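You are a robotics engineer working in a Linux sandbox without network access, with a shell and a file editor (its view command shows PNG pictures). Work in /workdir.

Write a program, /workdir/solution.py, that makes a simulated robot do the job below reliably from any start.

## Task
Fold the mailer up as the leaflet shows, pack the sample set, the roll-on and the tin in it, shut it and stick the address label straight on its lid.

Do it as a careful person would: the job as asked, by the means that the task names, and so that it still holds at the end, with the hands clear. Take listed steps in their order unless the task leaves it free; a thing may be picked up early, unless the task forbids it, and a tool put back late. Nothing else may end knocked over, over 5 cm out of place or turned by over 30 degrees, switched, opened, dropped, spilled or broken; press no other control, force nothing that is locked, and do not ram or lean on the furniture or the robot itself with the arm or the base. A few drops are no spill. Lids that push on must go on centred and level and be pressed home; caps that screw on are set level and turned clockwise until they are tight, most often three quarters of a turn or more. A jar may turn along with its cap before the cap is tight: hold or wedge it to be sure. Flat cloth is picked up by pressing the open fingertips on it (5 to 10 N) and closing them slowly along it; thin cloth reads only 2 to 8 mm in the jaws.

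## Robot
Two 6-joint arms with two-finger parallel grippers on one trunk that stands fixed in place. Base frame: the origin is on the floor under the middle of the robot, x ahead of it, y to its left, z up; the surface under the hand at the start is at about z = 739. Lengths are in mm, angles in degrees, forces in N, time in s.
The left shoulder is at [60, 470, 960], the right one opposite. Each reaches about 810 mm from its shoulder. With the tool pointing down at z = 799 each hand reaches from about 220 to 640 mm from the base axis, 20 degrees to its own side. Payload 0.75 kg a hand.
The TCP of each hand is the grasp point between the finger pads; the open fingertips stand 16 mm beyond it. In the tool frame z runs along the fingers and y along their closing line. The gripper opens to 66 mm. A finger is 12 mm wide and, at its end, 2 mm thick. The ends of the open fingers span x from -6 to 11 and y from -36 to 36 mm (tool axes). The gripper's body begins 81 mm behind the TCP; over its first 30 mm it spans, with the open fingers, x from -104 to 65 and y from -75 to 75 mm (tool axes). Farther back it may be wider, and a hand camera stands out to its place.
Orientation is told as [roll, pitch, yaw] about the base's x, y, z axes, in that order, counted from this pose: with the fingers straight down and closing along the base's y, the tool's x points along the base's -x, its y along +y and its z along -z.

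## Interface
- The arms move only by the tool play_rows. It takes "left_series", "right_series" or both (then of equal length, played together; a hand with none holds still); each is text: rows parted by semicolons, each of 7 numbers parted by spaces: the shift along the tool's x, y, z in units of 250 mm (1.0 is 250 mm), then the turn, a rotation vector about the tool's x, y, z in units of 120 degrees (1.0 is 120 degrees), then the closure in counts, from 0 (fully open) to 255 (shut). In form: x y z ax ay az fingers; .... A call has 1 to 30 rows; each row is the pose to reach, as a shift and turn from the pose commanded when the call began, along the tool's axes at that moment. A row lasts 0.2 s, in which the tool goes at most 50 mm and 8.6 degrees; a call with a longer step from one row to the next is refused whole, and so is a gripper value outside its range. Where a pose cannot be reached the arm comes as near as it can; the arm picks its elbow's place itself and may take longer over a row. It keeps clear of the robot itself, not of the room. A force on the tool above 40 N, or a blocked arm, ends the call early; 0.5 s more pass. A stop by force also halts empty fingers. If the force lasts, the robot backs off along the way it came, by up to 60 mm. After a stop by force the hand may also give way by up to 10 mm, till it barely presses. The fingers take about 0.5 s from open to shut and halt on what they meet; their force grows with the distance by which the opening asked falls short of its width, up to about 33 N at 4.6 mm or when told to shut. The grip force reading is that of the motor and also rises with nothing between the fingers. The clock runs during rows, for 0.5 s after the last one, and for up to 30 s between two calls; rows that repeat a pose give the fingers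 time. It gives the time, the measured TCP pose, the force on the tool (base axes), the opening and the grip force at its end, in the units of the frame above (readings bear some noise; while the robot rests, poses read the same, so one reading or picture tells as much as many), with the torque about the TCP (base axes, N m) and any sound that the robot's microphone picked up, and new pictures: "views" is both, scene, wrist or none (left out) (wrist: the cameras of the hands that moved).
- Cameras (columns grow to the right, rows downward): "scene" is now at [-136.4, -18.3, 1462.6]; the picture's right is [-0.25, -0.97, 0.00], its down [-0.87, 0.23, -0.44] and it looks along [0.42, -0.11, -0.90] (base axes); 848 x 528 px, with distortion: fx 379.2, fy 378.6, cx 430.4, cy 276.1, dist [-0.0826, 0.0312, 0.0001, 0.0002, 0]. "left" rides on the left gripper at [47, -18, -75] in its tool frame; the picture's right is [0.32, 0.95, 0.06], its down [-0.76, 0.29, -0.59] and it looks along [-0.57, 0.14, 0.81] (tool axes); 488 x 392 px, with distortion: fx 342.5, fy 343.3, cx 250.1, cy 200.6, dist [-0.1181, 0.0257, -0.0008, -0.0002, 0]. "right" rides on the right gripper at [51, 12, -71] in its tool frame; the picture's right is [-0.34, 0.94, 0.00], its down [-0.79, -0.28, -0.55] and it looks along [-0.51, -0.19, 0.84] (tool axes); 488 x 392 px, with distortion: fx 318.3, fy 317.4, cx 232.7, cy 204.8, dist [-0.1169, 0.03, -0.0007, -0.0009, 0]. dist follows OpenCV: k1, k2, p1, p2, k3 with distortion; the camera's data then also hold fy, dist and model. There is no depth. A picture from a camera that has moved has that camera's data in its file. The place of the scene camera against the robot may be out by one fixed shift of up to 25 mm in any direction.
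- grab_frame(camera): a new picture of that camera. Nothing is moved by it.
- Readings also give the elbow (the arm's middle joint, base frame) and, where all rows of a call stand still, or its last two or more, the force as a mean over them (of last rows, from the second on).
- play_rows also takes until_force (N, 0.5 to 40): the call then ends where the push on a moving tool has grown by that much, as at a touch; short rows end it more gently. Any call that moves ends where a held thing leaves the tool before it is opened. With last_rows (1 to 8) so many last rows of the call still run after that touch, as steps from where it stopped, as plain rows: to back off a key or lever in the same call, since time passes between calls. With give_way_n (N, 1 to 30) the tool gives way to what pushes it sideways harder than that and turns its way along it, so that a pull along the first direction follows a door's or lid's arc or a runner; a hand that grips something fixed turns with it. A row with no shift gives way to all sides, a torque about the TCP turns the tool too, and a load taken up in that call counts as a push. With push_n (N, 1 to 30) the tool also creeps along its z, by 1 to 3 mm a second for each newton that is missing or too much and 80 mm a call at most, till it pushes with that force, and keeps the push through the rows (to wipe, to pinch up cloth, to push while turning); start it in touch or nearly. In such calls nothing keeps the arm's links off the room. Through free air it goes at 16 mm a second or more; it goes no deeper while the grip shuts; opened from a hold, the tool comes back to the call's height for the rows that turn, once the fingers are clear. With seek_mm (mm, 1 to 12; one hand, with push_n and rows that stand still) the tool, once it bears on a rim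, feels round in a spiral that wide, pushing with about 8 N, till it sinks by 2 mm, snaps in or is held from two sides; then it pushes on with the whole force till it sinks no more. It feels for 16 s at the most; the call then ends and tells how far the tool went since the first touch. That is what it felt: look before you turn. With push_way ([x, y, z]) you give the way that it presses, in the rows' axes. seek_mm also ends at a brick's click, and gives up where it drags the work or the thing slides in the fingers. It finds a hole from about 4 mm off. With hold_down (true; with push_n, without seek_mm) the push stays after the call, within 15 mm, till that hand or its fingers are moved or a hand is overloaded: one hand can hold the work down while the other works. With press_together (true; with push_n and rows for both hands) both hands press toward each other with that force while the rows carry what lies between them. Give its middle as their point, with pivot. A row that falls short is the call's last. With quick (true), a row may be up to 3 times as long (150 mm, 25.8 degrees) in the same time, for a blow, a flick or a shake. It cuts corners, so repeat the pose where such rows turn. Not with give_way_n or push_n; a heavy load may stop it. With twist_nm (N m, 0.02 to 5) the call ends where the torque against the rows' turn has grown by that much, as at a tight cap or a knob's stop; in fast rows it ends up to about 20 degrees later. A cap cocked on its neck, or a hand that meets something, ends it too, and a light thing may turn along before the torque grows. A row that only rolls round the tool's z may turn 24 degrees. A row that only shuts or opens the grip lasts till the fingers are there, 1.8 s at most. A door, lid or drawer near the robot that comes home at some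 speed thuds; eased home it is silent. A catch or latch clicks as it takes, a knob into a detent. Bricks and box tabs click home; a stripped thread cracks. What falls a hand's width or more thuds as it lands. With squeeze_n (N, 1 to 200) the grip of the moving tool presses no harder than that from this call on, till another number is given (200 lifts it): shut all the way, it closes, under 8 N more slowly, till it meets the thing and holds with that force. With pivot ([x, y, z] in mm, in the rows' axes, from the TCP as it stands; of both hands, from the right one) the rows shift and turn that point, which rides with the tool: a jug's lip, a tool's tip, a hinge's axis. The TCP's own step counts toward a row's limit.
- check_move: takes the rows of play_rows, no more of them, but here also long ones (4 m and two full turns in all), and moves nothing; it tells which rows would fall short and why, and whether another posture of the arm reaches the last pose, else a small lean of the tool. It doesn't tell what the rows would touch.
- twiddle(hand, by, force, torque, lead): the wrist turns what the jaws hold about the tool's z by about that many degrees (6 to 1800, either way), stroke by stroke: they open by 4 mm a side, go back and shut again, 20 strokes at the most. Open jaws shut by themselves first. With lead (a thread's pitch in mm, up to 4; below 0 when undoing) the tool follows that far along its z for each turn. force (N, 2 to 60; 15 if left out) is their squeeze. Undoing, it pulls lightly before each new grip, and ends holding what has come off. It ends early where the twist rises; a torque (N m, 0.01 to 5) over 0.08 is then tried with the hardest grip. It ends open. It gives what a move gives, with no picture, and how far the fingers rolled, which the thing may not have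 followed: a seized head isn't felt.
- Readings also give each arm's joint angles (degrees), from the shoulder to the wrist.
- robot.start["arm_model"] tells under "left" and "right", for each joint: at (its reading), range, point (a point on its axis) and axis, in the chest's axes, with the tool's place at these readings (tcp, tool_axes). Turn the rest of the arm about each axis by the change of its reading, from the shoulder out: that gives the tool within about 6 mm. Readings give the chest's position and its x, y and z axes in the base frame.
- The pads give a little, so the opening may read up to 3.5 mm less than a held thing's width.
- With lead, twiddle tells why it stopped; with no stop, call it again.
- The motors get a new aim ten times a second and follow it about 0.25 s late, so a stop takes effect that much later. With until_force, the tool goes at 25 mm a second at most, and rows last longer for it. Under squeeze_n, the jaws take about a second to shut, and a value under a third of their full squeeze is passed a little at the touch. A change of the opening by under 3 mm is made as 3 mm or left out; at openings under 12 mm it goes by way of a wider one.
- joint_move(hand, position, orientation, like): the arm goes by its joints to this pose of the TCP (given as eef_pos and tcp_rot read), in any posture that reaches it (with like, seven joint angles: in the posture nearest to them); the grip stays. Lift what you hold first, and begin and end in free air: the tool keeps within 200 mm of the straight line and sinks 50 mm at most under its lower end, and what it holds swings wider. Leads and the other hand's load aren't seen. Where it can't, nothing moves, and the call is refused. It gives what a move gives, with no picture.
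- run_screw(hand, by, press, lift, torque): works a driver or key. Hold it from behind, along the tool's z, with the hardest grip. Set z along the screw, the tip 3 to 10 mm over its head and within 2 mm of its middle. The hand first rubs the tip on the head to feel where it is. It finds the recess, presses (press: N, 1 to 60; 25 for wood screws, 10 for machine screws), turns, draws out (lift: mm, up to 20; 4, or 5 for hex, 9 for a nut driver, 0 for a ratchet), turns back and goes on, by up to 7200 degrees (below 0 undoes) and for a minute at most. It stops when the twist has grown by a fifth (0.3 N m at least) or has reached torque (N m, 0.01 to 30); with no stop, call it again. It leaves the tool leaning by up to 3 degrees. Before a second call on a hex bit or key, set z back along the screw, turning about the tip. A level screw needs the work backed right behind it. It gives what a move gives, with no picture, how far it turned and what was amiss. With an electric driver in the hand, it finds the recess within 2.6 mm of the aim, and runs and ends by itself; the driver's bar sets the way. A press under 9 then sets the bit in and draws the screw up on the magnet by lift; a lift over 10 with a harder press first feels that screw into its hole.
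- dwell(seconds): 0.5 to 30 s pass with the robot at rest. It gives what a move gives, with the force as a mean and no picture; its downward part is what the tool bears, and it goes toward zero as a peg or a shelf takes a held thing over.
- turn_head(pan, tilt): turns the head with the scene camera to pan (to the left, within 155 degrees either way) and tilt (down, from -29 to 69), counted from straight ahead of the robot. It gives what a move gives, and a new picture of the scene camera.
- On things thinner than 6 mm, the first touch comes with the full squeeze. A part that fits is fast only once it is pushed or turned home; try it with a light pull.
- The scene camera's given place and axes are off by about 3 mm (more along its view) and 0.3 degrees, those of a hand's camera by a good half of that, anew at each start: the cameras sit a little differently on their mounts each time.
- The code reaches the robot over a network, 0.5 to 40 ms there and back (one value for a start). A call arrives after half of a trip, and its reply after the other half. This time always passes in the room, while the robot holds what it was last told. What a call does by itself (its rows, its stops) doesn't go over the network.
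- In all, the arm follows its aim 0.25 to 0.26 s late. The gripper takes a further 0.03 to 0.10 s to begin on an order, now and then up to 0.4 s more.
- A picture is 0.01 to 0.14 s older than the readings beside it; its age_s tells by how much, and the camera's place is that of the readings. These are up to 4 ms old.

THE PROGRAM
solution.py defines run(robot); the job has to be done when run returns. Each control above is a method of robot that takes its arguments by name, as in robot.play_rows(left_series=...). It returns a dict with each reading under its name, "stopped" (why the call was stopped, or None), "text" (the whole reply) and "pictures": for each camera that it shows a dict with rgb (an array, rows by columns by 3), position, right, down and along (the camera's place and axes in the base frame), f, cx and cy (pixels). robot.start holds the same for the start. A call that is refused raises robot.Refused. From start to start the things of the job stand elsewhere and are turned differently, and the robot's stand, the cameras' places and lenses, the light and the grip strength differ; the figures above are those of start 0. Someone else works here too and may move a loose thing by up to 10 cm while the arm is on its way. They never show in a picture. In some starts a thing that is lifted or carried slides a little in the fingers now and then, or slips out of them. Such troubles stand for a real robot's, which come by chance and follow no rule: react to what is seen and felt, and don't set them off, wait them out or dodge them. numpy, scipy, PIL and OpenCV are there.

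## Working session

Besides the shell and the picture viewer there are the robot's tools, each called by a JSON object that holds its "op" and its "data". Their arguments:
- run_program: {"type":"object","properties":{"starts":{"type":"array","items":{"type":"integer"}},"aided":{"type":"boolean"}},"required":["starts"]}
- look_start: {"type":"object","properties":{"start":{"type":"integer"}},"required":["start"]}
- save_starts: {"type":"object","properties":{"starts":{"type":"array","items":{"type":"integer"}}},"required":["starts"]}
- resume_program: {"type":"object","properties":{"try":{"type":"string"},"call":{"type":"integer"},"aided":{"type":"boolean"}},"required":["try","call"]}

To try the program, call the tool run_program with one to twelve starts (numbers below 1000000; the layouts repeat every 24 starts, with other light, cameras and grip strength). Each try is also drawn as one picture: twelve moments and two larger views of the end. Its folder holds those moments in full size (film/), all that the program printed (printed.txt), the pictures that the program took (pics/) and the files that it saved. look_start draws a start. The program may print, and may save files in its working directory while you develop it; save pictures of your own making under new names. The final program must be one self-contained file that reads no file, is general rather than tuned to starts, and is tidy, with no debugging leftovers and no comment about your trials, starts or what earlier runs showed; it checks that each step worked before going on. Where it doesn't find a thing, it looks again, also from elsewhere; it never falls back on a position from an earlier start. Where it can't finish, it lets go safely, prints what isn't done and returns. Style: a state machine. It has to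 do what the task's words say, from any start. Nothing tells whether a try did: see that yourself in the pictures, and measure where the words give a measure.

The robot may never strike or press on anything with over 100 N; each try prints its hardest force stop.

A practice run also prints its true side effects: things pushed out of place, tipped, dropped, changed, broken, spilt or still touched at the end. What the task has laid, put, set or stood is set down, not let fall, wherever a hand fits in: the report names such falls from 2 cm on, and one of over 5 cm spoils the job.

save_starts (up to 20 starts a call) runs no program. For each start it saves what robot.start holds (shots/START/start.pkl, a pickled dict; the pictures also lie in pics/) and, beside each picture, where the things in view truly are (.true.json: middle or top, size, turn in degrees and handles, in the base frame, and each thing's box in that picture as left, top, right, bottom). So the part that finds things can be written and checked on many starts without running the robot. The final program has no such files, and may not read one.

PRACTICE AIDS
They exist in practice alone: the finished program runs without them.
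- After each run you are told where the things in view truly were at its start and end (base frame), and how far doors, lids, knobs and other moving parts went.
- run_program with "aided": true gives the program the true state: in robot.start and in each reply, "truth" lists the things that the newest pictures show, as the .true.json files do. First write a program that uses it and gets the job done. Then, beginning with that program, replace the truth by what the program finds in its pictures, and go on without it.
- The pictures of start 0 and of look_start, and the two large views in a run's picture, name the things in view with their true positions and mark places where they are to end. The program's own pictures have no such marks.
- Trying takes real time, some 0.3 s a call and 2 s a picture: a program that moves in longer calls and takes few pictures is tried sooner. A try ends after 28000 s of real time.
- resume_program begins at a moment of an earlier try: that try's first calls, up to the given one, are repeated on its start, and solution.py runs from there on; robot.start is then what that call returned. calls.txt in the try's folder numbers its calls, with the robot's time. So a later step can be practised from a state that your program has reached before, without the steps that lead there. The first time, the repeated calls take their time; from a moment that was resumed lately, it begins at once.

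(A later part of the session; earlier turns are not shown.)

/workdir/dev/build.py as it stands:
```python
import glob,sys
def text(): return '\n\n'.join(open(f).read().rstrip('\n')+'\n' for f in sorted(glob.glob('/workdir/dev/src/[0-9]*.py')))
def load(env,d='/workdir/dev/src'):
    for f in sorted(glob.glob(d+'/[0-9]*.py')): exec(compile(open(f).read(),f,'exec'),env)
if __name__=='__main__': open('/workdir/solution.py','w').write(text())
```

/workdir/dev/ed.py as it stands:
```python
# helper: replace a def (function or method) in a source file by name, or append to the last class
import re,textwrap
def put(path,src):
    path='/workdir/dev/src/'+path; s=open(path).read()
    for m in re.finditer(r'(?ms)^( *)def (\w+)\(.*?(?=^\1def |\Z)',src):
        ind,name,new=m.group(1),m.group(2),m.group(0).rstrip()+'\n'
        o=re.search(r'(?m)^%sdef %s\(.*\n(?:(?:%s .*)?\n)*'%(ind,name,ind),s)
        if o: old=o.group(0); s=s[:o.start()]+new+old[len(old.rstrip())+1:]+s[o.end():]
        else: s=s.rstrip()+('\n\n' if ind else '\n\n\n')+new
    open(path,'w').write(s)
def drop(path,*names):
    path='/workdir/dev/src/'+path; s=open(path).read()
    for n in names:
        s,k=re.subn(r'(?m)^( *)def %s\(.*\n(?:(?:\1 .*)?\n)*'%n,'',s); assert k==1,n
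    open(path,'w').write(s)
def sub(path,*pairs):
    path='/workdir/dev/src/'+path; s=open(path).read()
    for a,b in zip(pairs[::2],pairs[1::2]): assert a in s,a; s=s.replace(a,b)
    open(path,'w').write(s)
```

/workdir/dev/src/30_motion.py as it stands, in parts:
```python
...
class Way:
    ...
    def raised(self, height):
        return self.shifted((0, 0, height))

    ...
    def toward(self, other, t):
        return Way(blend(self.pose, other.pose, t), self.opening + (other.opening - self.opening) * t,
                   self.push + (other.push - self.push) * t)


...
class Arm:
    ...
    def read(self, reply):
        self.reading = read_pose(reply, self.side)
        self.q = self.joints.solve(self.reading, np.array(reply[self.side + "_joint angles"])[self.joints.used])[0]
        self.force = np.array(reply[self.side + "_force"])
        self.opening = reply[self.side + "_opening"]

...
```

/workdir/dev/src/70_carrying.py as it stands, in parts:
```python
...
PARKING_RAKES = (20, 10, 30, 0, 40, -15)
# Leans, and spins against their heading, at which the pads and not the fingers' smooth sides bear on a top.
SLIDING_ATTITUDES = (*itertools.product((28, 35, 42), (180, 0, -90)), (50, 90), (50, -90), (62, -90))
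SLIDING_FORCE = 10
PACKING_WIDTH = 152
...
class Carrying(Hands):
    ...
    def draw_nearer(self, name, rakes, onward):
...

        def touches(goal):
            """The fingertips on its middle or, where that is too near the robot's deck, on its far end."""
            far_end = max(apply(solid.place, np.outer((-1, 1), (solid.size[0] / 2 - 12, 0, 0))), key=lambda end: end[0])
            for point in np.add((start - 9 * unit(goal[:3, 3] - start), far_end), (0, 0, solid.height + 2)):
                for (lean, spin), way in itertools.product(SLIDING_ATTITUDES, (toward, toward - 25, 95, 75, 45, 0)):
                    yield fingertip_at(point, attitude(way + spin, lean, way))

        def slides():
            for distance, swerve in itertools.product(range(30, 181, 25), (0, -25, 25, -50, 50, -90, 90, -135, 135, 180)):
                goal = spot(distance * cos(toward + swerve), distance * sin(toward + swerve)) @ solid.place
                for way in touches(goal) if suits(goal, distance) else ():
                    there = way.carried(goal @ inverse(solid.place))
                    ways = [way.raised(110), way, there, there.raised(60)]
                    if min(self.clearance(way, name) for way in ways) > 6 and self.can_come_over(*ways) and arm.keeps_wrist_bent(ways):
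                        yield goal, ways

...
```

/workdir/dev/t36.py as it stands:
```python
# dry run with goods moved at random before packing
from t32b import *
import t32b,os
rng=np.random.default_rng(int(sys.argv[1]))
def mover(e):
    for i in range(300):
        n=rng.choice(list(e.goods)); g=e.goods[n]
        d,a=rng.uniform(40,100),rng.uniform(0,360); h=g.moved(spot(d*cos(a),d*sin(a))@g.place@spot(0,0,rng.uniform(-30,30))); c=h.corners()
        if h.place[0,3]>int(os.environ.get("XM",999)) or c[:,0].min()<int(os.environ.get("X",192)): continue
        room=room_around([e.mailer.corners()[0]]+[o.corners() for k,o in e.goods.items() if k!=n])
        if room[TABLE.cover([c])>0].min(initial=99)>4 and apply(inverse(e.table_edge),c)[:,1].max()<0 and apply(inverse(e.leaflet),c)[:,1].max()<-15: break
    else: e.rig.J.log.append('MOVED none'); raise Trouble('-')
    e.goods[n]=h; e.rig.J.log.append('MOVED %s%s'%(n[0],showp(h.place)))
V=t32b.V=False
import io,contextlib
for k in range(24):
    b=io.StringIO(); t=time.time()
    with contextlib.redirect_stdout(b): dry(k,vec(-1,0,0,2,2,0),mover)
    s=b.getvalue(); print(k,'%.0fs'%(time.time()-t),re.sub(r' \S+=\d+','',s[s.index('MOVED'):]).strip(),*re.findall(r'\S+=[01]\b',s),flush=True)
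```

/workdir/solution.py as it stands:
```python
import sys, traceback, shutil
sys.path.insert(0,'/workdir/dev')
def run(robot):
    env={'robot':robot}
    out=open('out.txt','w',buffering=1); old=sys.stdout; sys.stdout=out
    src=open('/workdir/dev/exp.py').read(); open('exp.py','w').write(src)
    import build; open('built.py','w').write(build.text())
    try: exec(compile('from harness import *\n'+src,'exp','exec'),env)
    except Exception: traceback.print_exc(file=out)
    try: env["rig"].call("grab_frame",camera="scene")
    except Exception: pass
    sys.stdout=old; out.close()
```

```bash
cd /workdir/dev; cat > e_.py <<'E'
from ed import *
sub('70_carrying.py',
"""# Leans, and spins against their heading, at which the pads and not the fingers' smooth sides bear on a top.
SLIDING_ATTITUDES = (*itertools.product((28, 35, 42), (180, 0, -90)), (50, 90), (50, -90), (62, -90))
""",
"""# Leans, and spins against their heading, at which the pads and not the fingers' smooth sides bear on a top: surely, and barely.
SLIDING_ATTITUDES = (((28, 35, 42), (180, 0, -90)), ((50, 62), (90, -90)))
""",
"def touches(goal):","def touches(goal, leans, spins):",
"for (lean, spin), way in itertools.product(SLIDING_ATTITUDES, (","for lean, spin, way in itertools.product(leans, spins, (",
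"""            for distance, swerve in itertools.product(range(30, 181, 25), (0, -25, 25, -50, 50, -90, 90, -135, 135, 180)):
""","""            swerves = (0, -25, 25, -50, 50, -90, 90, -135, 135, 180)
            for attitudes, distance, swerve in itertools.product(SLIDING_ATTITUDES, range(30, 181, 25), swerves):
""",
"touches(goal) if","touches(goal, *attitudes) if",
"ways = [way.raised(110), way, there, there.raised(60)]","ways = [way.raised(110), *(way.toward(there, t) for t in np.linspace(0, 1, 5)), there.raised(60)]")
E
python3 e_.py; python3 t32b.py "[2,8,9,13,14,18,19]" 2>&1 | cut -c1-120; for s in 1 2 3; do (python3 t36.py $s > o$s 2>&1 &) ; done; sleep 200; grep -h "TROUBLE\|L50\|L62\|=[012]\b" o1 o2 o3 | cut -c1-220; wc -l o1 o2 o3
```

```text
2 117s carry 69s DRAW s(534 1 y-124) L28/135/rake T(477 57 y-124) PACK carry:207/liw=6 carry:207/riw=6
8 72s carry 37s PACK DRAW r(555 265 y-30) L28/158/rake T(527 276 y-30) carry:207/liw=6 carry:197/lid=3 carry:197/tf=3 ca
9 103s carry 60s DRAW s(572 109 y55) L28/145/rake T(527 141 y55) PACK carry:207/liw=6 carry:207/riw=6
13 79s carry 40s PACK DRAW s(572 112 y-14) L28/145/rake T(544 160 y-14) carry:207/liw=6 carry:197/lid=3 carry:197/tf=3 c
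14 71s carry 35s PACK DRAW r(623 226 y-102) L28/157/rake T(573 248 y-102) carry:207/liw=6 carry:207/riw=6 carry:197/tf=6
18 105s carry 64s PACK DRAW t(576 49 y-155) L28/141/rake T(553 68 y-155) carry:207/liw=6 carry:197/lid=3 carry:197/tf=3 
19 89s carry 48s PACK DRAW s(604 60 y-135) L35/118/rake T(520 123 y-135) carry:207/liw=6 carry:207/rwt=6 carry:207/riw=5
  11 o1
  18 o2
  11 o3
  40 total
```

```bash
cd /workdir/dev; sleep 200; grep -h "TROUBLE\|L50\|L62\|=[012]\b" o1 o2 o3 | cut -c1-220; wc -l o1 o2 o3; python3 build.py; python3 -m pyflakes ../solution.py; wc ../solution.py; head -30 ../solution.py; cp ../solution.py solution_078.py
```

```text
11 98s MOVED t(503 -8 y125) DRAW t(503 -8 y125) TROUBLE the tin lies where it cannot be grasped
16 15s MOVED r(536 68 y149) DRAW r(536 68 y149) L35/95/rake T(482 186 y149) drag:140/llw=0
18 7s MOVED r(533 191 y99) DRAW t(576 49 y-155) L28/141/rake T(553 68 y-155) carry:197/tf=1
19 16s MOVED s(606 -38 y-145) DRAW s(606 -38 y-145) TROUBLE the sample set lies where it cannot be grasped
22 7s MOVED t(470 136 y99) DRAW t(470 136 y99) L35/45/rake T(470 166 y99) carry:197/llw=1
19 18s MOVED r(491 109 y116) DRAW s(604 60 y-135) L28/143/rake T(543 175 y-135) DRAW r(491 109 y116) L35/75/rake T(467 159 y116) pick_up:183/llw=1 carry:197/llw=0
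11 100s MOVED t(500 17 y148) DRAW t(500 17 y148) L50/75/side T(508 96 y148)
21 5s MOVED t(486 126 y97) pick_up:183/llw=0 pick_up:184/llw=1 carry:197/llw=0
  24 o1
  24 o2
  24 o3
  72 total
  2379  13135 117258 ../solution.py
"""Folds up a flat mailer, packs three goods in it, shuts it and sticks the address label on its lid.

Lengths are in mm, angles in degrees and forces in N. Poses are 4 x 4 matrices in the table's frame, which is the base
frame raised to the table's top. The flat mailer (the blank) is the target against which cameras and arms are measured.
The state machine is the class Job at the end.
"""

import itertools
import math
import re
from collections import Counter
from dataclasses import dataclass, field, replace
from enum import Enum, IntEnum
from functools import cached_property, partial

import cv2
import numpy as np
from scipy.ndimage import map_coordinates
from scipy.optimize import least_squares
from scipy.spatial.transform import Rotation

SIDES = {"left": 1, "right": -1}
TOOL_DOWN = np.diag([-1.0, 1.0, -1.0])
OTHER = {"left": "right", "right": "left"}
FULL_OPENING = 66.0
FINGERTIP = 16.0
ROUGH_TABLE_HEIGHT = 739.0
DECK_CORNER = (190, 600, 840)
python3.13: No module named pyflakes
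```

```bash
cd /workdir; cmp solution.py dev/solution_078.py && echo same; python3 -c "import ast;ast.parse(open('solution.py').read());print('ok')"; ls runs | tail -3
```

```text
same
ok
076_start19
077_start19
077_start43
```

{"op": "run_program", "data": {"starts": [84,85,86,87,88,89,90,91,92,93,94,95]}}

```text
start 84: the program ran to its end; ended at 1097 s after 685 calls; force stops 0; side effects: none; picture: runs/078_start84/film.png
truly, at the start (base frame, mm): mailer middle [285.0, -125.0, 736.0], turned -88.0 degrees; sample set middle [509.0, 111.0, 743.0], turned -111.0 degrees; mailer inside top [289.0, -124.0, 738.0], turned -88.0 degrees; roll-on middle [384.0, 110.0, 743.0], turned 78.0 degrees; tin middle [269.0, 208.0, 743.0], turned 140.0 degrees; address label middle [358.0, -451.0, 810.0], turned -87.0 degrees; mailer right back ear middle [383.0, -242.0, 736.0], turned to 0.0 degrees (shut 90.0, open 0.0); mailer right lid wing middle [477.0, -231.0, 736.0], turned to 0.0 degrees (shut 90.0, open 0.0); label feeder middle [400.0, -449.0, 772.0], turned -87.0 degrees; mailer right wall top middle [292.0, -297.0, 736.0], turned to 0.0 degrees (shut 90.0, open 0.0); mailer right outer wall middle [290.0, -258.0, 736.0], turned to -0.0 degrees (shut 90.0, open 0.0); mailer right inner wall middle [293.0, -335.0, 736.0], turned to 0.0 degrees (shut 90.0, open 0.0); mailer left wall top middle [279.0, 48.0, 736.0], turned to 0.0 degrees (shut 90.0, open 0.0); mailer left inner wall middle [277.0, 86.0, 736.0], turned to 0.0 degrees (shut 90.0, open 0.0); mailer back wall middle [380.0, -121.0, 736.0], turned to -0.0 degrees (shut 90.0, open 0.0); mailer lid middle [473.0, -117.0, 736.0], turned to -0.0 degrees (shut 90.0, open 0.0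)
truly, at the end (base frame, mm): address label middle [384.0, -21.0, 807.0], turned -91.0 degrees; mailer left wall top middle [381.0, 89.0, 807.0], turned to 93.3 degrees (shut 90.0, open 0.0); mailer right wall top middle [380.0, -101.0, 807.0], turned to 93.6 degrees (shut 90.0, open 0.0); label feeder middle [400.0, -449.0, 772.0], turned -87.0 degrees; mailer left outer wall middle [381.0, 92.0, 772.0], turned to 89.6 degrees (shut 90.0, open 0.0); mailer right outer wall middle [380.0, -105.0, 772.0], turned to 89.6 degrees (shut 90.0, open 0.0); mailer left inner wall middle [381.0, 85.0, 772.0], turned to 86.1 degrees (shut 90.0, open 0.0); mailer right inner wall middle [380.0, -98.0, 772.0], turned to 85.8 degrees (shut 90.0, open 0.0); mailer lid middle [381.0, -6.0, 805.0], turned to 91.3 degrees (shut 90.0, open 0.0); mailer front wall middle [321.0, -6.0, 772.0], turned to 89.3 degrees (shut 90.0, open 0.0); mailer tuck flap middle [324.0, -6.0, 771.0], turned to 88.4 degrees (shut 90.0, open 0.0); mailer back wall middle [439.0, -7.0, 772.0], turned to 91.0 degrees (shut 90.0, open 0.0)
truly, parts that move: mailer right back ear turns from 90 (shut) to 0 (open) degrees: 0 at the start, 0 to 146 on the way, 89.5 at the end; mailer right lid wing turns from 90 (shut) to 0 (open) degrees: 0 at the start, -0.2 to 154 on the way, 91.4 at the end; mailer right wall top turns from 90 (shut) to 0 (open) degrees: 0 at the start, 0 to 94.2 on the way, 93.6 at the end; mailer right outer wall turns from 90 (shut) to 0 (open) degrees: -0 at the start, -0.1 to 90.3 on the way, 89.6 at the end; mailer right inner wall turns from 90 (shut) to 0 (open) degrees: 0 at the start, 0 to 110.3 on the way, 85.8 at the end; mailer left wall top turns from 90 (shut) to 0 (open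) degrees: 0 at the start, 0 to 94.1 on the way, 93.3 at the end; mailer left inner wall turns from 90 (shut) to 0 (open) degrees: 0 at the start, 0 to 110.2 on the way, 86.1 at the end; mailer back wall turns from 90 (shut) to 0 (open) degrees: -0 at the start, -0 to 91.8 on the way, 91 at the end
STICK_LABEL: joint_move was refused: it found no way there; nothing moved

start 85: the program ran to its end; ended at 1091 s after 669 calls; force stops 0; side effects: none; picture: runs/078_start85/film.png
truly, at the start (base frame, mm): mailer middle [259.0, -83.0, 736.0], turned -89.0 degrees; sample set middle [572.0, 112.0, 743.0], turned -14.0 degrees; mailer inside top [263.0, -83.0, 738.0], turned -89.0 degrees; roll-on middle [371.0, 161.0, 743.0], turned -177.0 degrees; tin middle [258.0, 234.0, 743.0], turned -39.0 degrees; address label middle [491.0, -382.0, 810.0], turned -135.0 degrees; mailer right back ear middle [354.0, -203.0, 736.0], turned to 0.0 degrees (shut 90.0, open 0.0); mailer left inner wall middle [255.0, 128.0, 736.0], turned to 0.0 degrees (shut 90.0, open 0.0); mailer left wall top middle [256.0, 90.0, 736.0], turned to 0.0 degrees (shut 90.0, open 0.0); mailer left back ear middle [350.0, 40.0, 736.0], turned to 0.0 degrees (shut 90.0, open 0.0); mailer right lid wing middle [448.0, -193.0, 736.0], turned to 0.0 degrees (shut 90.0, open 0.0); mailer right outer wall middle [261.0, -217.0, 736.0], turned to -0.0 degrees (shut 90.0, open 0.0); mailer left outer wall middle [257.0, 51.0, 736.0], turned to -0.0 degrees (shut 90.0, open 0.0); mailer right wall top middle [262.0, -256.0, 736.0], turned to 0.0 degrees (shut 90.0, open 0.0); mailer right inner wall middle [263.0, -294.0, 736.0], turned to 0.0 degrees (shut 90.0, open 0.0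); mailer back wall middle [354.0, -81.0, 736.0], turned to -0.0 degrees (shut 90.0, open 0.0)
truly, at the end (base frame, mm): address label middle [370.0, -36.0, 807.0], turned -91.0 degrees; mailer left wall top middle [371.0, 75.0, 807.0], turned to 93.0 degrees (shut 90.0, open 0.0); mailer right wall top middle [365.0, -115.0, 807.0], turned to 93.0 degrees (shut 90.0, open 0.0); mailer left outer wall middle [371.0, 78.0, 772.0], turned to 89.6 degrees (shut 90.0, open 0.0); mailer right outer wall middle [365.0, -119.0, 772.0], turned to 89.6 degrees (shut 90.0, open 0.0); mailer left inner wall middle [371.0, 71.0, 772.0], turned to 86.4 degrees (shut 90.0, open 0.0); mailer right inner wall middle [365.0, -111.0, 772.0], turned to 86.4 degrees (shut 90.0, open 0.0); label feeder middle [521.0, -412.0, 772.0], turned -135.0 degrees; mailer lid middle [368.0, -20.0, 805.0], turned to 91.3 degrees (shut 90.0, open 0.0); mailer front wall middle [309.0, -18.0, 772.0], turned to 89.3 degrees (shut 90.0, open 0.0); mailer tuck flap middle [312.0, -18.0, 771.0], turned to 88.4 degrees (shut 90.0, open 0.0); mailer back wall middle [426.0, -22.0, 772.0], turned to 91.0 degrees (shut 90.0, open 0.0); face cloth middle [274.0, -689.0, 761.0], its own corners [[252.0, -628.0, 740.0], [302.0, -732.0, 742.0], [328.0, -798.0, 740.0], [317.0, -648.0, 771.0]], 23% lying open
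truly, parts that move: mailer right back ear turns from 90 (shut) to 0 (open) degrees: 0 at the start, 0 to 148.4 on the way, 89.5 at the end; mailer left inner wall turns from 90 (shut) to 0 (open) degrees: 0 at the start, 0 to 110.5 on the way, 86.4 at the end; mailer left wall top turns from 90 (shut) to 0 (open) degrees: 0 at the start, 0 to 94.1 on the way, 93 at the end; mailer left back ear turns from 90 (shut) to 0 (open) degrees: 0 at the start, 0 to 145.2 on the way, 89.6 at the end; mailer right lid wing turns from 90 (shut) to 0 (open) degrees: 0 at the start, -0.3 to 153.9 on the way, 91.3 at the end; mailer right outer wall turns from 90 (shut) to 0 (open) degrees: -0 at the start, -0.1 to 90.3 on the way, 89.6 at the end; mailer left outer wall turns from 90 (shut) to 0 (open) degrees: -0 at the start, -0 to 90.4 on the way, 89.6 at the end; mailer right wall top turns from 90 (shut) to 0 (open) degrees: 0 at the start, 0 to 98.1 on the way, 93 at the end
LAY_OUT: the tin is not between the fingers

start 86: the program ran to its end; ended at 1099 s after 666 calls; force stops 0; side effects: none; picture: runs/078_start86/film.png
truly, at the start (base frame, mm): mailer middle [276.0, 40.0, 731.0], turned -86.0 degrees; sample set middle [455.0, 285.0, 738.0], turned 111.0 degrees; mailer inside top [280.0, 40.0, 733.0], turned -86.0 degrees; roll-on middle [623.0, 226.0, 738.0], turned -102.0 degrees; tin middle [367.0, 318.0, 738.0], turned -65.0 degrees; address label middle [523.0, -302.0, 805.0], turned -86.0 degrees; mailer right back ear middle [378.0, -74.0, 731.0], turned to 0.0 degrees (shut 90.0, open 0.0); mailer right outer wall middle [286.0, -94.0, 731.0], turned to -0.0 degrees (shut 90.0, open 0.0); mailer right wall top middle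 [289.0, -132.0, 731.0], turned to 0.0 degrees (shut 90.0, open 0.0); mailer back wall middle [371.0, 47.0, 731.0], turned to -0.0 degrees (shut 90.0, open 0.0); mailer right inner wall middle [292.0, -170.0, 731.0], turned to 0.0 degrees (shut 90.0, open 0.0); mailer right lid wing middle [471.0, -60.0, 731.0], turned to 0.0 degrees (shut 90.0, open 0.0); mailer left lid wing middle [455.0, 167.0, 731.0], turned to 0.0 degrees (shut 90.0, open 0.0); mailer lid middle [463.0, 54.0, 731.0], turned to -0.0 degrees (shut 90.0, open 0.0); mailer left back ear middle [360.0, 168.0, 731.0], turned to 0.0 degrees (shut 90.0, open 0.0); mailer left inner wall middle [261.0, 251.0, 731.0], turned to 0.0 degrees (shut 90.0, open 0.0)
truly, at the end (base frame, mm): address label middle [375.0, -38.0, 802.0], turned -91.0 degrees; mailer left wall top middle [375.0, 75.0, 802.0], turned to 93.1 degrees (shut 90.0, open 0.0); mailer right wall top middle [370.0, -115.0, 802.0], turned to 93.0 degrees (shut 90.0, open 0.0); mailer right outer wall middle [370.0, -118.0, 767.0], turned to 89.6 degrees (shut 90.0, open 0.0); mailer left outer wall middle [375.0, 79.0, 767.0], turned to 89.6 degrees (shut 90.0, open 0.0); mailer right inner wall middle [370.0, -111.0, 767.0], turned to 86.4 degrees (shut 90.0, open 0.0); mailer left inner wall middle [375.0, 71.0, 767.0], turned to 86.4 degrees (shut 90.0, open 0.0); label feeder middle [566.0, -298.0, 767.0], turned -86.0 degrees; mailer lid middle [373.0, -20.0, 800.0], turned to 91.5 degrees (shut 90.0, open 0.0); mailer front wall middle [313.0, -18.0, 767.0], turned to 89.4 degrees (shut 90.0, open 0.0); mailer tuck flap middle [316.0, -18.0, 766.0], turned to 88.2 degrees (shut 90.0, open 0.0); mailer back wall middle [431.0,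 -21.0, 767.0], turned to 90.8 degrees (shut 90.0, open 0.0); face cloth middle [429.0, -582.0, 756.0], its own corners [[397.0, -526.0, 735.0], [464.0, -619.0, 737.0], [501.0, -680.0, 735.0], [463.0, -534.0, 766.0]], 23% lying open
truly, parts that move: mailer right back ear turns from 90 (shut) to 0 (open) degrees: 0 at the start, 0 to 147.6 on the way, 89.5 at the end; mailer right outer wall turns from 90 (shut) to 0 (open) degrees: -0 at the start, -0.1 to 90.3 on the way, 89.6 at the end; mailer right wall top turns from 90 (shut) to 0 (open) degrees: 0 at the start, 0 to 94.3 on the way, 93 at the end; mailer back wall turns from 90 (shut) to 0 (open) degrees: -0 at the start, -0 to 91.6 on the way, 90.8 at the end; mailer right inner wall turns from 90 (shut) to 0 (open) degrees: 0 at the start, 0 to 110.4 on the way, 86.4 at the end; mailer right lid wing turns from 90 (shut) to 0 (open) degrees: 0 at the start, -1.4 to 157.5 on the way, 93.7 at the end; mailer left lid wing turns from 90 (shut) to 0 (open) degrees: 0 at the start, 0 to 156.4 on the way, 89.2 at the end; mailer lid turns from 90 (shut) to 0 (open) degrees: -0 at the start, -1.9 to 91.5 on the way, 91.5 at the end
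SMOOTH_LABEL: the label is not straight

start 87: the program ran to its end; ended at 1119 s after 685 calls; force stops 0; side effects: none; picture: runs/078_start87/film.png
truly, at the start (base frame, mm): mailer middle [322.0, -56.0, 737.0], turned -117.0 degrees; sample set middle [465.0, 225.0, 744.0], turned -149.0 degrees; mailer inside top [326.0, -58.0, 739.0], turned -117.0 degrees; roll-on middle [560.0, 79.0, 744.0], turned -27.0 degrees; tin middle [247.0, 152.0, 744.0], turned -179.0 degrees; address label middle [426.0, -448.0, 811.0], turned -66.0 degrees; mailer right back ear middle [349.0, -207.0, 737.0], turned to 0.0 degrees (shut 90.0, open 0.0); mailer left inner wall middle [419.0, 131.0, 737.0], turned to 0.0 degrees (shut 90.0, open 0.0); mailer left wall top middle [402.0, 97.0, 737.0], turned to 0.0 degrees (shut 90.0, open 0.0); mailer right lid wing middle [437.0, -243.0, 737.0], turned to 0.0 degrees (shut 90.0, open 0.0); mailer left outer wall middle [384.0, 63.0, 737.0], turned to -0.0 degrees (shut 90.0, open 0.0); mailer right outer wall middle [261.0, -175.0, 737.0], turned to -0.0 degrees (shut 90.0, open 0.0); mailer left front ear middle [295.0, 94.0, 737.0], turned to -0.0 degrees (shut 90.0, open 0.0); mailer right wall top middle [243.0, -210.0, 737.0], turned to 0.0 degrees (shut 90.0, open 0.0); mailer back wall middle [406.0, -100.0, 737.0], turned to -0.0 degrees (shut 90.0, open 0.0); mailer right inner wall middle [225.0, -244.0, 737.0], turned to 0.0 degrees (shut 90.0, open 0.0)
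truly, at the end (base frame, mm): address label middle [375.0, -21.0, 808.0], turned -90.0 degrees; mailer left wall top middle [373.0, 87.0, 808.0], turned to 93.1 degrees (shut 90.0, open 0.0); mailer right wall top middle [371.0, -104.0, 808.0], turned to 93.9 degrees (shut 90.0, open 0.0); mailer left outer wall middle [373.0, 90.0, 773.0], turned to 89.6 degrees (shut 90.0, open 0.0); mailer right outer wall middle [371.0, -107.0, 773.0], turned to 89.6 degrees (shut 90.0, open 0.0); label feeder middle [466.0, -431.0, 773.0], turned -66.0 degrees; mailer left inner wall middle [373.0, 83.0, 773.0], turned to 86.3 degrees (shut 90.0, open 0.0); mailer right inner wall middle [371.0, -100.0, 773.0], turned to 85.5 degrees (shut 90.0, open 0.0); mailer lid middle [372.0, -9.0, 806.0], turned to 91.5 degrees (shut 90.0, open 0.0); mailer front wall middle [312.0, -8.0, 773.0], turned to 89.4 degrees (shut 90.0, open 0.0); mailer tuck flap middle [315.0, -8.0, 772.0], turned to 88.2 degrees (shut 90.0, open 0.0); mailer back wall middle [430.0, -9.0, 773.0], turned to 90.8 degrees (shut 90.0, open 0.0)
truly, parts that move: mailer right back ear turns from 90 (shut) to 0 (open) degrees: 0 at the start, 0 to 149.7 on the way, 89.5 at the end; mailer left inner wall turns from 90 (shut) to 0 (open) degrees: 0 at the start, 0 to 110.3 on the way, 86.3 at the end; mailer left wall top turns from 90 (shut) to 0 (open) degrees: 0 at the start, 0 to 94.1 on the way, 93.1 at the end; mailer right lid wing turns from 90 (shut) to 0 (open) degrees: 0 at the start, -1.7 to 154.8 on the way, 92 at the end; mailer left outer wall turns from 90 (shut) to 0 (open) degrees: -0 at the start, -0 to 90.4 on the way, 89.6 at the end; mailer right outer wall turns from 90 (shut) to 0 (open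) degrees: -0 at the start, -0 to 90 on the way, 89.6 at the end; mailer left front ear turns from 90 (shut) to 0 (open) degrees: -0 at the start, -24.7 to 142.9 on the way, 89.5 at the end; mailer right wall top turns from 90 (shut) to 0 (open) degrees: 0 at the start, 0 to 94.9 on the way, 93.9 at the end

start 88: the program ran to its end; ended at 1137 s after 685 calls; force stops 0; side effects: none; picture: runs/078_start88/film.png
truly, at the start (base frame, mm): mailer middle [317.0, -72.0, 734.0], turned -73.0 degrees; sample set middle [406.0, 211.0, 741.0], turned -106.0 degrees; mailer inside top [321.0, -71.0, 736.0], turned -73.0 degrees; roll-on middle [578.0, 145.0, 741.0], turned 128.0 degrees; tin middle [317.0, 199.0, 741.0], turned 128.0 degrees; address label middle [409.0, -429.0, 808.0], turned -112.0 degrees; mailer right back ear middle [441.0, -161.0, 734.0], turned to 0.0 degrees (shut 90.0, open 0.0); mailer right wall top middle [367.0, -238.0, 734.0], turned to 0.0 degrees (shut 90.0, open 0.0); mailer right outer wall middle [356.0, -200.0, 734.0], turned to -0.0 degrees (shut 90.0, open 0.0); mailer right inner wall middle [378.0, -274.0, 734.0], turned to 0.0 degrees (shut 90.0, open 0.0); mailer right lid wing middle [529.0, -126.0, 734.0], turned to 0.0 degrees (shut 90.0, open 0.0); mailer left back ear middle [371.0, 71.0, 734.0], turned to 0.0 degrees (shut 90.0, open 0.0); mailer right front ear middle [263.0, -215.0, 734.0], turned to -0.0 degrees (shut 90.0, open 0.0); mailer left lid wing middle [463.0, 91.0, 734.0], turned to 0.0 degrees (shut 90.0, open 0.0); mailer back wall middle [407.0, -45.0, 734.0], turned to -0.0 degrees (shut 90.0, open 0.0); mailer left inner wall middle [255.0, 130.0, 734.0], turned to 0.0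 degrees (shut 90.0, open 0.0)
truly, at the end (base frame, mm): address label middle [376.0, -34.0, 805.0], turned -89.0 degrees; mailer right wall top middle [375.0, -117.0, 805.0], turned to 93.3 degrees (shut 90.0, open 0.0); mailer left wall top middle [373.0, 73.0, 805.0], turned to 93.4 degrees (shut 90.0, open 0.0); label feeder middle [449.0, -445.0, 770.0], turned -112.0 degrees; mailer right outer wall middle [375.0, -120.0, 770.0], turned to 89.6 degrees (shut 90.0, open 0.0); mailer left outer wall middle [373.0, 77.0, 770.0], turned to 89.6 degrees (shut 90.0, open 0.0); mailer right inner wall middle [375.0, -113.0, 770.0], turned to 86.2 degrees (shut 90.0, open 0.0); mailer left inner wall middle [373.0, 70.0, 770.0], turned to 86.0 degrees (shut 90.0, open 0.0); mailer lid middle [374.0, -22.0, 803.0], turned to 91.3 degrees (shut 90.0, open 0.0); mailer front wall middle [315.0, -22.0, 769.0], turned to 89.3 degrees (shut 90.0, open 0.0); mailer tuck flap middle [318.0, -22.0, 768.0], turned to 88.4 degrees (shut 90.0, open 0.0); mailer back wall middle [433.0, -21.0, 770.0], turned to 91.0 degrees (shut 90.0, open 0.0)
truly, parts that move: mailer right back ear turns from 90 (shut) to 0 (open) degrees: 0 at the start, 0 to 145.5 on the way, 89.5 at the end; mailer right wall top turns from 90 (shut) to 0 (open) degrees: 0 at the start, 0 to 94.7 on the way, 93.3 at the end; mailer right outer wall turns from 90 (shut) to 0 (open) degrees: -0 at the start, -2 to 90.3 on the way, 89.6 at the end; mailer right inner wall turns from 90 (shut) to 0 (open) degrees: 0 at the start, 0 to 109.9 on the way, 86.2 at the end; mailer right lid wing turns from 90 (shut) to 0 (open) degrees: 0 at the start, -0.8 to 155.2 on the way, 90.7 at the end; mailer left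 back ear turns from 90 (shut) to 0 (open) degrees: 0 at the start, 0 to 152.1 on the way, 89.8 at the end; mailer right front ear turns from 90 (shut) to 0 (open) degrees: -0 at the start, -25.7 to 145.4 on the way, 89.5 at the end; mailer left lid wing turns from 90 (shut) to 0 (open) degrees: 0 at the start, -0.7 to 155.2 on the way, 92.2 at the end
FOLD_RIGHT_EARS: the right back ear stands at 6 degrees

start 89: the program ran to its end; ended at 1074 s after 641 calls; force stops 0; side effects: none; picture: runs/078_start89/film.png
truly, at the start (base frame, mm): mailer middle [252.0, -78.0, 739.0], turned -86.0 degrees; sample set middle [627.0, 187.0, 745.0], turned -166.0 degrees; mailer inside top [256.0, -78.0, 740.0], turned -86.0 degrees; roll-on middle [432.0, 226.0, 746.0], turned -8.0 degrees; tin middle [294.0, 200.0, 745.0], turned 13.0 degrees; address label middle [459.0, -435.0, 813.0], turned -71.0 degrees; mailer left inner wall middle [237.0, 132.0, 739.0], turned to 0.0 degrees (shut 90.0, open 0.0); mailer left wall top middle [239.0, 94.0, 739.0], turned to 0.0 degrees (shut 90.0, open 0.0); mailer left back ear middle [336.0, 50.0, 739.0], turned to 0.0 degrees (shut 90.0, open 0.0); mailer left outer wall middle [242.0, 56.0, 739.0], turned to -0.0 degrees (shut 90.0, open 0.0); mailer right back ear middle [353.0, -193.0, 739.0], turned to 0.0 degrees (shut 90.0, open 0.0); mailer right outer wall middle [261.0, -212.0, 739.0], turned to -0.0 degrees (shut 90.0, open 0.0); mailer back wall middle [346.0, -71.0, 739.0], turned to -0.0 degrees (shut 90.0, open 0.0); mailer left lid wing middle [431.0, 48.0, 739.0], turned to 0.0 degrees (shut 90.0, open 0.0); mailer right wall top middle [264.0, -251.0, 739.0], turned to 0.0 degrees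 (shut 90.0, open 0.0); mailer right lid wing middle [447.0, -178.0, 739.0], turned to 0.0 degrees (shut 90.0, open 0.0)
truly, at the end (base frame, mm): address label middle [371.0, -37.0, 809.0], turned -90.0 degrees; mailer left wall top middle [368.0, 74.0, 810.0], turned to 93.5 degrees (shut 90.0, open 0.0); mailer right wall top middle [367.0, -117.0, 810.0], turned to 92.9 degrees (shut 90.0, open 0.0); mailer left outer wall middle [368.0, 77.0, 775.0], turned to 89.6 degrees (shut 90.0, open 0.0); mailer right outer wall middle [367.0, -120.0, 775.0], turned to 89.6 degrees (shut 90.0, open 0.0); mailer left inner wall middle [368.0, 70.0, 775.0], turned to 86.0 degrees (shut 90.0, open 0.0); mailer right inner wall middle [367.0, -113.0, 775.0], turned to 86.5 degrees (shut 90.0, open 0.0); label feeder middle [500.0, -420.0, 775.0], turned -71.0 degrees; mailer lid middle [368.0, -22.0, 808.0], turned to 91.5 degrees (shut 90.0, open 0.0); mailer front wall middle [308.0, -21.0, 774.0], turned to 89.3 degrees (shut 90.0, open 0.0); mailer tuck flap middle [311.0, -21.0, 773.0], turned to 88.1 degrees (shut 90.0, open 0.0); mailer back wall middle [426.0, -22.0, 775.0], turned to 90.8 degrees (shut 90.0, open 0.0)
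truly, parts that move: mailer left inner wall turns from 90 (shut) to 0 (open) degrees: 0 at the start, 0 to 110 on the way, 86 at the end; mailer left wall top turns from 90 (shut) to 0 (open) degrees: 0 at the start, 0 to 94.4 on the way, 93.5 at the end; mailer left back ear turns from 90 (shut) to 0 (open) degrees: 0 at the start, 0 to 146.2 on the way, 89.5 at the end; mailer left outer wall turns from 90 (shut) to 0 (open) degrees: -0 at the start, -0 to 90.3 on the way, 89.6 at the end; mailer right back ear turns from 90 (shut) to 0 (open) degrees: 0 at the start, 0 to 145.3 on the way, 89.5 at the end; mailer right outer wall turns from 90 (shut) to 0 (open) degrees: -0 at the start, -0.1 to 90.3 on the way, 89.6 at the end; mailer back wall turns from 90 (shut) to 0 (open) degrees: -0 at the start, -0 to 91.3 on the way, 90.8 at the end; mailer left lid wing turns from 90 (shut) to 0 (open) degrees: 0 at the start, 0 to 155.4 on the way, 92.5 at the end

start 90: the program ran to its end; ended at 1167 s after 701 calls; force stops 0; side effects: none; picture: runs/078_start90/film.png
truly, at the start (base frame, mm): mailer middle [303.0, -140.0, 733.0], turned -97.0 degrees; sample set middle [260.0, 209.0, 739.0], turned 2.0 degrees; mailer inside top [307.0, -140.0, 734.0], turned -97.0 degrees; roll-on middle [506.0, 103.0, 739.0], turned -170.0 degrees; tin middle [576.0, 49.0, 740.0], turned -155.0 degrees; address label middle [441.0, -405.0, 806.0], turned -99.0 degrees; label feeder middle [484.0, -412.0, 769.0], turned -99.0 degrees; mailer right lid wing middle [476.0, -274.0, 733.0], turned to 0.0 degrees (shut 90.0, open 0.0); mailer left inner wall middle [327.0, 70.0, 733.0], turned to 0.0 degrees (shut 90.0, open 0.0); mailer left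 wall top middle [323.0, 32.0, 733.0], turned to 0.0 degrees (shut 90.0, open 0.0); mailer left outer wall middle [318.0, -7.0, 733.0], turned to -0.0 degrees (shut 90.0, open 0.0); mailer right back ear middle [382.0, -271.0, 733.0], turned to 0.0 degrees (shut 90.0, open 0.0); mailer left back ear middle [409.0, -30.0, 733.0], turned to 0.0 degrees (shut 90.0, open 0.0); mailer left front ear middle [224.0, -9.0, 733.0], turned to -0.0 degrees (shut 90.0, open 0.0); mailer right inner wall middle [279.0, -349.0, 733.0], turned to 0.0 degrees (shut 90.0, open 0.0); mailer right wall top middle [283.0, -312.0, 733.0], turned to 0.0 degrees (shut 90.0, open 0.0)
truly, at the end (base frame, mm): address label middle [383.0, -36.0, 803.0], turned -92.0 degrees; mailer left wall top middle [379.0, 74.0, 804.0], turned to 93.1 degrees (shut 90.0, open 0.0); mailer right wall top middle [379.0, -117.0, 804.0], turned to 93.0 degrees (shut 90.0, open 0.0); label feeder middle [484.0, -412.0, 769.0], turned -99.0 degrees; mailer left outer wall middle [379.0, 77.0, 768.0], turned to 89.6 degrees (shut 90.0, open 0.0); mailer right outer wall middle [379.0, -120.0, 768.0], turned to 89.6 degrees (shut 90.0, open 0.0); mailer left inner wall middle [379.0, 70.0, 768.0], turned to 86.4 degrees (shut 90.0, open 0.0); mailer right inner wall middle [379.0, -113.0, 768.0], turned to 86.4 degrees (shut 90.0, open 0.0); mailer lid middle [379.0, -22.0, 801.0], turned to 91.2 degrees (shut 90.0, open 0.0); mailer front wall middle [320.0, -21.0, 768.0], turned to 89.3 degrees (shut 90.0, open 0.0); mailer tuck flap middle [323.0, -21.0, 767.0], turned to 88.4 degrees (shut 90.0, open 0.0); mailer back wall middle [437.0, -22.0, 768.0], turned to 91.1 degrees (shut 90.0, open 0.0)
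truly, parts that move: mailer right lid wing turns from 90 (shut) to 0 (open) degrees: 0 at the start, -1.5 to 155 on the way, 91.9 at the end; mailer left inner wall turns from 90 (shut) to 0 (open) degrees: 0 at the start, 0 to 109.8 on the way, 86.4 at the end; mailer left wall top turns from 90 (shut) to 0 (open) degrees: 0 at the start, 0 to 94.1 on the way, 93.1 at the end; mailer left outer wall turns from 90 (shut) to 0 (open) degrees: -0 at the start, -0 to 90.3 on the way, 89.6 at the end; mailer right back ear turns from 90 (shut) to 0 (open) degrees: 0 at the start, 0 to 145.8 on the way, 89.5 at the end; mailer left back ear turns from 90 (shut) to 0 (open) degrees: 0 at the start, 0 to 146.4 on the way, 89.5 at the end; mailer left front ear turns from 90 (shut) to 0 (open) degrees: -0 at the start, -22.9 to 144.1 on the way, 89.5 at the end; mailer right inner wall turns from 90 (shut) to 0 (open) degrees: 0 at the start, 0 to 110.4 on the way, 86.4 at the end
FOLD_RIGHT_EARS: the right back ear stands at 11 degrees
FOLD_RIGHT_EARS: the right arm has no posture for [474. -38.  53.]
PACK: the fingers do not pass the tin
PACK: the tin does not lie where it was

start 91: the program ran to its end; ended at 289 s after 225 calls; force stops 0; side effects: none; picture: runs/078_start91/film.png
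truly, at the start (base frame, mm): mailer middle [346.0, -114.0, 732.0], turned -117.0 degrees; sample set middle [604.0, 59.0, 738.0], turned -135.0 degrees; mailer inside top [350.0, -116.0, 733.0], turned -117.0 degrees; roll-on middle [496.0, 172.0, 738.0], turned -173.0 degrees; tin middle [321.0, 146.0, 739.0], turned -8.0 degrees; address label middle [455.0, -422.0, 806.0], turned -88.0 degrees; mailer back wall middle [431.0, -156.0, 732.0], turned to -0.0 degrees (shut 90.0, open 0.0); mailer right back ear middle [375.0, -264.0, 732.0], turned to 0.0 degrees (shut 90.0, open 0.0); mailer right outer wall middle [286.0, -233.0, 732.0], turned to -0.0 degrees (shut 90.0, open 0.0); mailer right wall top middle [268.0, -268.0, 732.0], turned to 0.0 degrees (shut 90.0, open 0.0); mailer lid middle [514.0, -198.0, 732.0], turned to -0.0 degrees (shut 90.0, open 0.0); mailer left front ear middle [318.0, 37.0, 732.0], turned to -0.0 degrees (shut 90.0, open 0.0); mailer right lid wing middle [463.0, -299.0, 732.0], turned to 0.0 degrees (shut 90.0, open 0.0); mailer front wall middle [262.0, -71.0, 732.0], turned to 0.0 degrees (shut 90.0, open 0.0); mailer right front ear middle [208.0, -180.0, 732.0], turned to -0.0 degrees (shut 90.0, open 0.0); mailer left wall top middle [424.0, 41.0, 732.0], turned to 0.0 degrees (shut 90.0, open 0.0)
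truly, at the end (base frame, mm): mailer middle [308.0, -119.0, 732.0], turned -94.0 degrees; sample set middle [604.0, 59.0, 738.0], turned -135.0 degrees; mailer inside top [312.0, -119.0, 733.0], turned -94.0 degrees; roll-on middle [519.0, 170.0, 738.0], turned -90.0 degrees; tin middle [587.0, 166.0, 739.0], turned 2.0 degrees; address label middle [455.0, -422.0, 806.0], turned -88.0 degrees; mailer right inner wall middle [295.0, -329.0, 732.0], turned to -0.0 degrees (shut 90.0, open 0.0); mailer right wall top middle [297.0, -291.0, 732.0], turned to 0.2 degrees (shut 90.0, open 0.0); mailer right outer wall middle [300.0, -252.0, 732.0], turned to 0.0 degrees (shut 90.0, open 0.0); mailer right back ear middle [393.0, -246.0, 732.0], turned to 0.0 degrees (shut 90.0, open 0.0); label feeder middle [498.0, -420.0, 768.0], turned -88.0 degrees; mailer left inner wall middle [322.0, 92.0, 732.0], turned to -0.0 degrees (shut 90.0, open 0.0); mailer right lid wing middle [488.0, -244.0, 732.0], turned to 0.0 degrees (shut 90.0, open 0.0); mailer left wall top middle [320.0, 54.0, 732.0], turned to 0.1 degrees (shut 90.0, open 0.0); mailer right front ear middle [208.0, -234.0, 732.0], turned to 0.0 degrees (shut 90.0, open 0.0); mailer left outer wall middle [317.0, 15.0, 732.0], turned to 0.0 degrees (shut 90.0, open 0.0)
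truly, parts that move: mailer back wall turns from 90 (shut) to 0 (open) degrees: -0 at the start, -0 to -0 on the way, -0 at the end; mailer right back ear turns from 90 (shut) to 0 (open) degrees: 0 at the start, 0 to 0 on the way, 0 at the end; mailer right outer wall turns from 90 (shut) to 0 (open) degrees: -0 at the start, -0 to -0 on the way, 0 at the end; mailer right wall top turns from 90 (shut) to 0 (open) degrees: 0 at the start, 0 to 0.2 on the way, 0.2 at the end; mailer lid turns from 90 (shut) to 0 (open) degrees: -0 at the start, -0 to -0 on the way, 0 at the end; mailer left front ear turns from 90 (shut) to 0 (open) degrees: -0 at the start, -0 to -0 on the way, 0 at the end; mailer right lid wing turns from 90 (shut) to 0 (open) degrees: 0 at the start, 0 to 0 on the way, 0 at the end; mailer front wall turns from 90 (shut) to 0 (open) degrees: 0 at the start, 0 to 0 on the way, 0 at the end
START_BACK_WALL: the left arm has no posture for [409.   7.  52.]
START_BACK_WALL: the left arm has no posture for [409.   7.  52.]
START_BACK_WALL: the left arm has no posture for [409.   7.  52.]
START_BACK_WALL: the left arm has no posture for [409.   7.  52.]
START_BACK_WALL: the left arm has no posture for [409.   7.  52.]
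START_BACK_WALL: the left arm has no posture for [409.   7.  52.]
Not done: folding the mailer, packing the goods, shutting the lid, sticking the label on

start 92: the program ran to its end; ended at 1040 s after 620 calls; force stops 0; side effects: none; picture: runs/078_start92/film.png
truly, at the start (base frame, mm): mailer middle [324.0, 13.0, 734.0], turned -99.0 degrees; sample set middle [486.0, 205.0, 740.0], turned 2.0 degrees; mailer inside top [328.0, 12.0, 735.0], turned -99.0 degrees; roll-on middle [560.0, 312.0, 740.0], turned -145.0 degrees; tin middle [403.0, 326.0, 741.0], turned 43.0 degrees; address label middle [514.0, -347.0, 807.0], turned -65.0 degrees; mailer right outer wall middle [303.0, -120.0, 734.0], turned to -0.0 degrees (shut 90.0, open 0.0); mailer right back ear middle [397.0, -122.0, 734.0], turned to 0.0 degrees (shut 90.0, open 0.0); mailer back wall middle [417.0, -2.0, 734.0], turned to -0.0 degrees (shut 90.0, open 0.0); mailer right wall top middle [297.0, -158.0, 734.0], turned to 0.0 degrees (shut 90.0, open 0.0); mailer right front ear middle [213.0, -93.0, 734.0], turned to -0.0 degrees (shut 90.0, open 0.0); mailer right inner wall middle [291.0, -196.0, 734.0], turned to 0.0 degrees (shut 90.0, open 0.0); mailer front wall middle [230.0, 27.0, 734.0], turned to 0.0 degrees (shut 90.0, open 0.0); mailer right lid wing middle [491.0, -129.0, 734.0], turned to 0.0 degrees (shut 90.0, open 0.0); mailer left inner wall middle [357.0, 221.0, 734.0], turned to 0.0 degrees (shut 90.0, open 0.0); mailer left wall top middle [351.0, 183.0, 734.0], turned to 0.0 degrees (shut 90.0, open 0.0)
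truly, at the end (base frame, mm): address label middle [378.0, -35.0, 804.0], turned -90.0 degrees; mailer right wall top middle [375.0, -114.0, 804.0], turned to 93.3 degrees (shut 90.0, open 0.0); mailer left wall top middle [374.0, 77.0, 804.0], turned to 94.3 degrees (shut 90.0, open 0.0); mailer right outer wall middle [375.0, -117.0, 769.0], turned to 89.6 degrees (shut 90.0, open 0.0); mailer left outer wall middle [374.0, 80.0, 769.0], turned to 89.6 degrees (shut 90.0, open 0.0); mailer right inner wall middle [375.0, -110.0, 769.0], turned to 86.1 degrees (shut 90.0, open 0.0); mailer left inner wall middle [374.0, 73.0, 769.0], turned to 85.1 degrees (shut 90.0, open 0.0); label feeder middle [552.0, -329.0, 770.0], turned -65.0 degrees; mailer lid middle [375.0, -19.0, 802.0], turned to 91.3 degrees (shut 90.0, open 0.0); mailer front wall middle [315.0, -19.0, 769.0], turned to 89.3 degrees (shut 90.0, open 0.0); mailer tuck flap middle [318.0, -19.0, 768.0], turned to 88.3 degrees (shut 90.0, open 0.0); mailer back wall middle [433.0, -18.0, 769.0], turned to 91.0 degrees (shut 90.0, open 0.0); face cloth middle [380.0, -618.0, 758.0], its own corners [[350.0, -560.0, 737.0], [413.0, -656.0, 739.0], [447.0, -719.0, 737.0], [417.0, -571.0, 768.0]], 23% lying open
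truly, parts that move: mailer right outer wall turns from 90 (shut) to 0 (open) degrees: -0 at the start, -0 to 90.3 on the way, 89.6 at the end; mailer right back ear turns from 90 (shut) to 0 (open) degrees: 0 at the start, 0 to 152.8 on the way, 89.5 at the end; mailer back wall turns from 90 (shut) to 0 (open) degrees: -0 at the start, -0 to 91.1 on the way, 91 at the end; mailer right wall top turns from 90 (shut) to 0 (open) degrees: 0 at the start, 0 to 94.8 on the way, 93.3 at the end; mailer right front ear turns from 90 (shut) to 0 (open) degrees: -0 at the start, -24.4 to 146.6 on the way, 89.5 at the end; mailer right inner wall turns from 90 (shut) to 0 (open) degrees: 0 at the start, 0 to 110.6 on the way, 86.1 at the end; mailer front wall turns from 90 (shut) to 0 (open) degrees: 0 at the start, 0 to 146.8 on the way, 89.3 at the end; mailer right lid wing turns from 90 (shut) to 0 (open) degrees: 0 at the start, 0 to 154.2 on the way, 89.3 at the end

start 93: the program ran to its end; ended at 1080 s after 643 calls; force stops 0; side effects: none; picture: runs/078_start93/film.png
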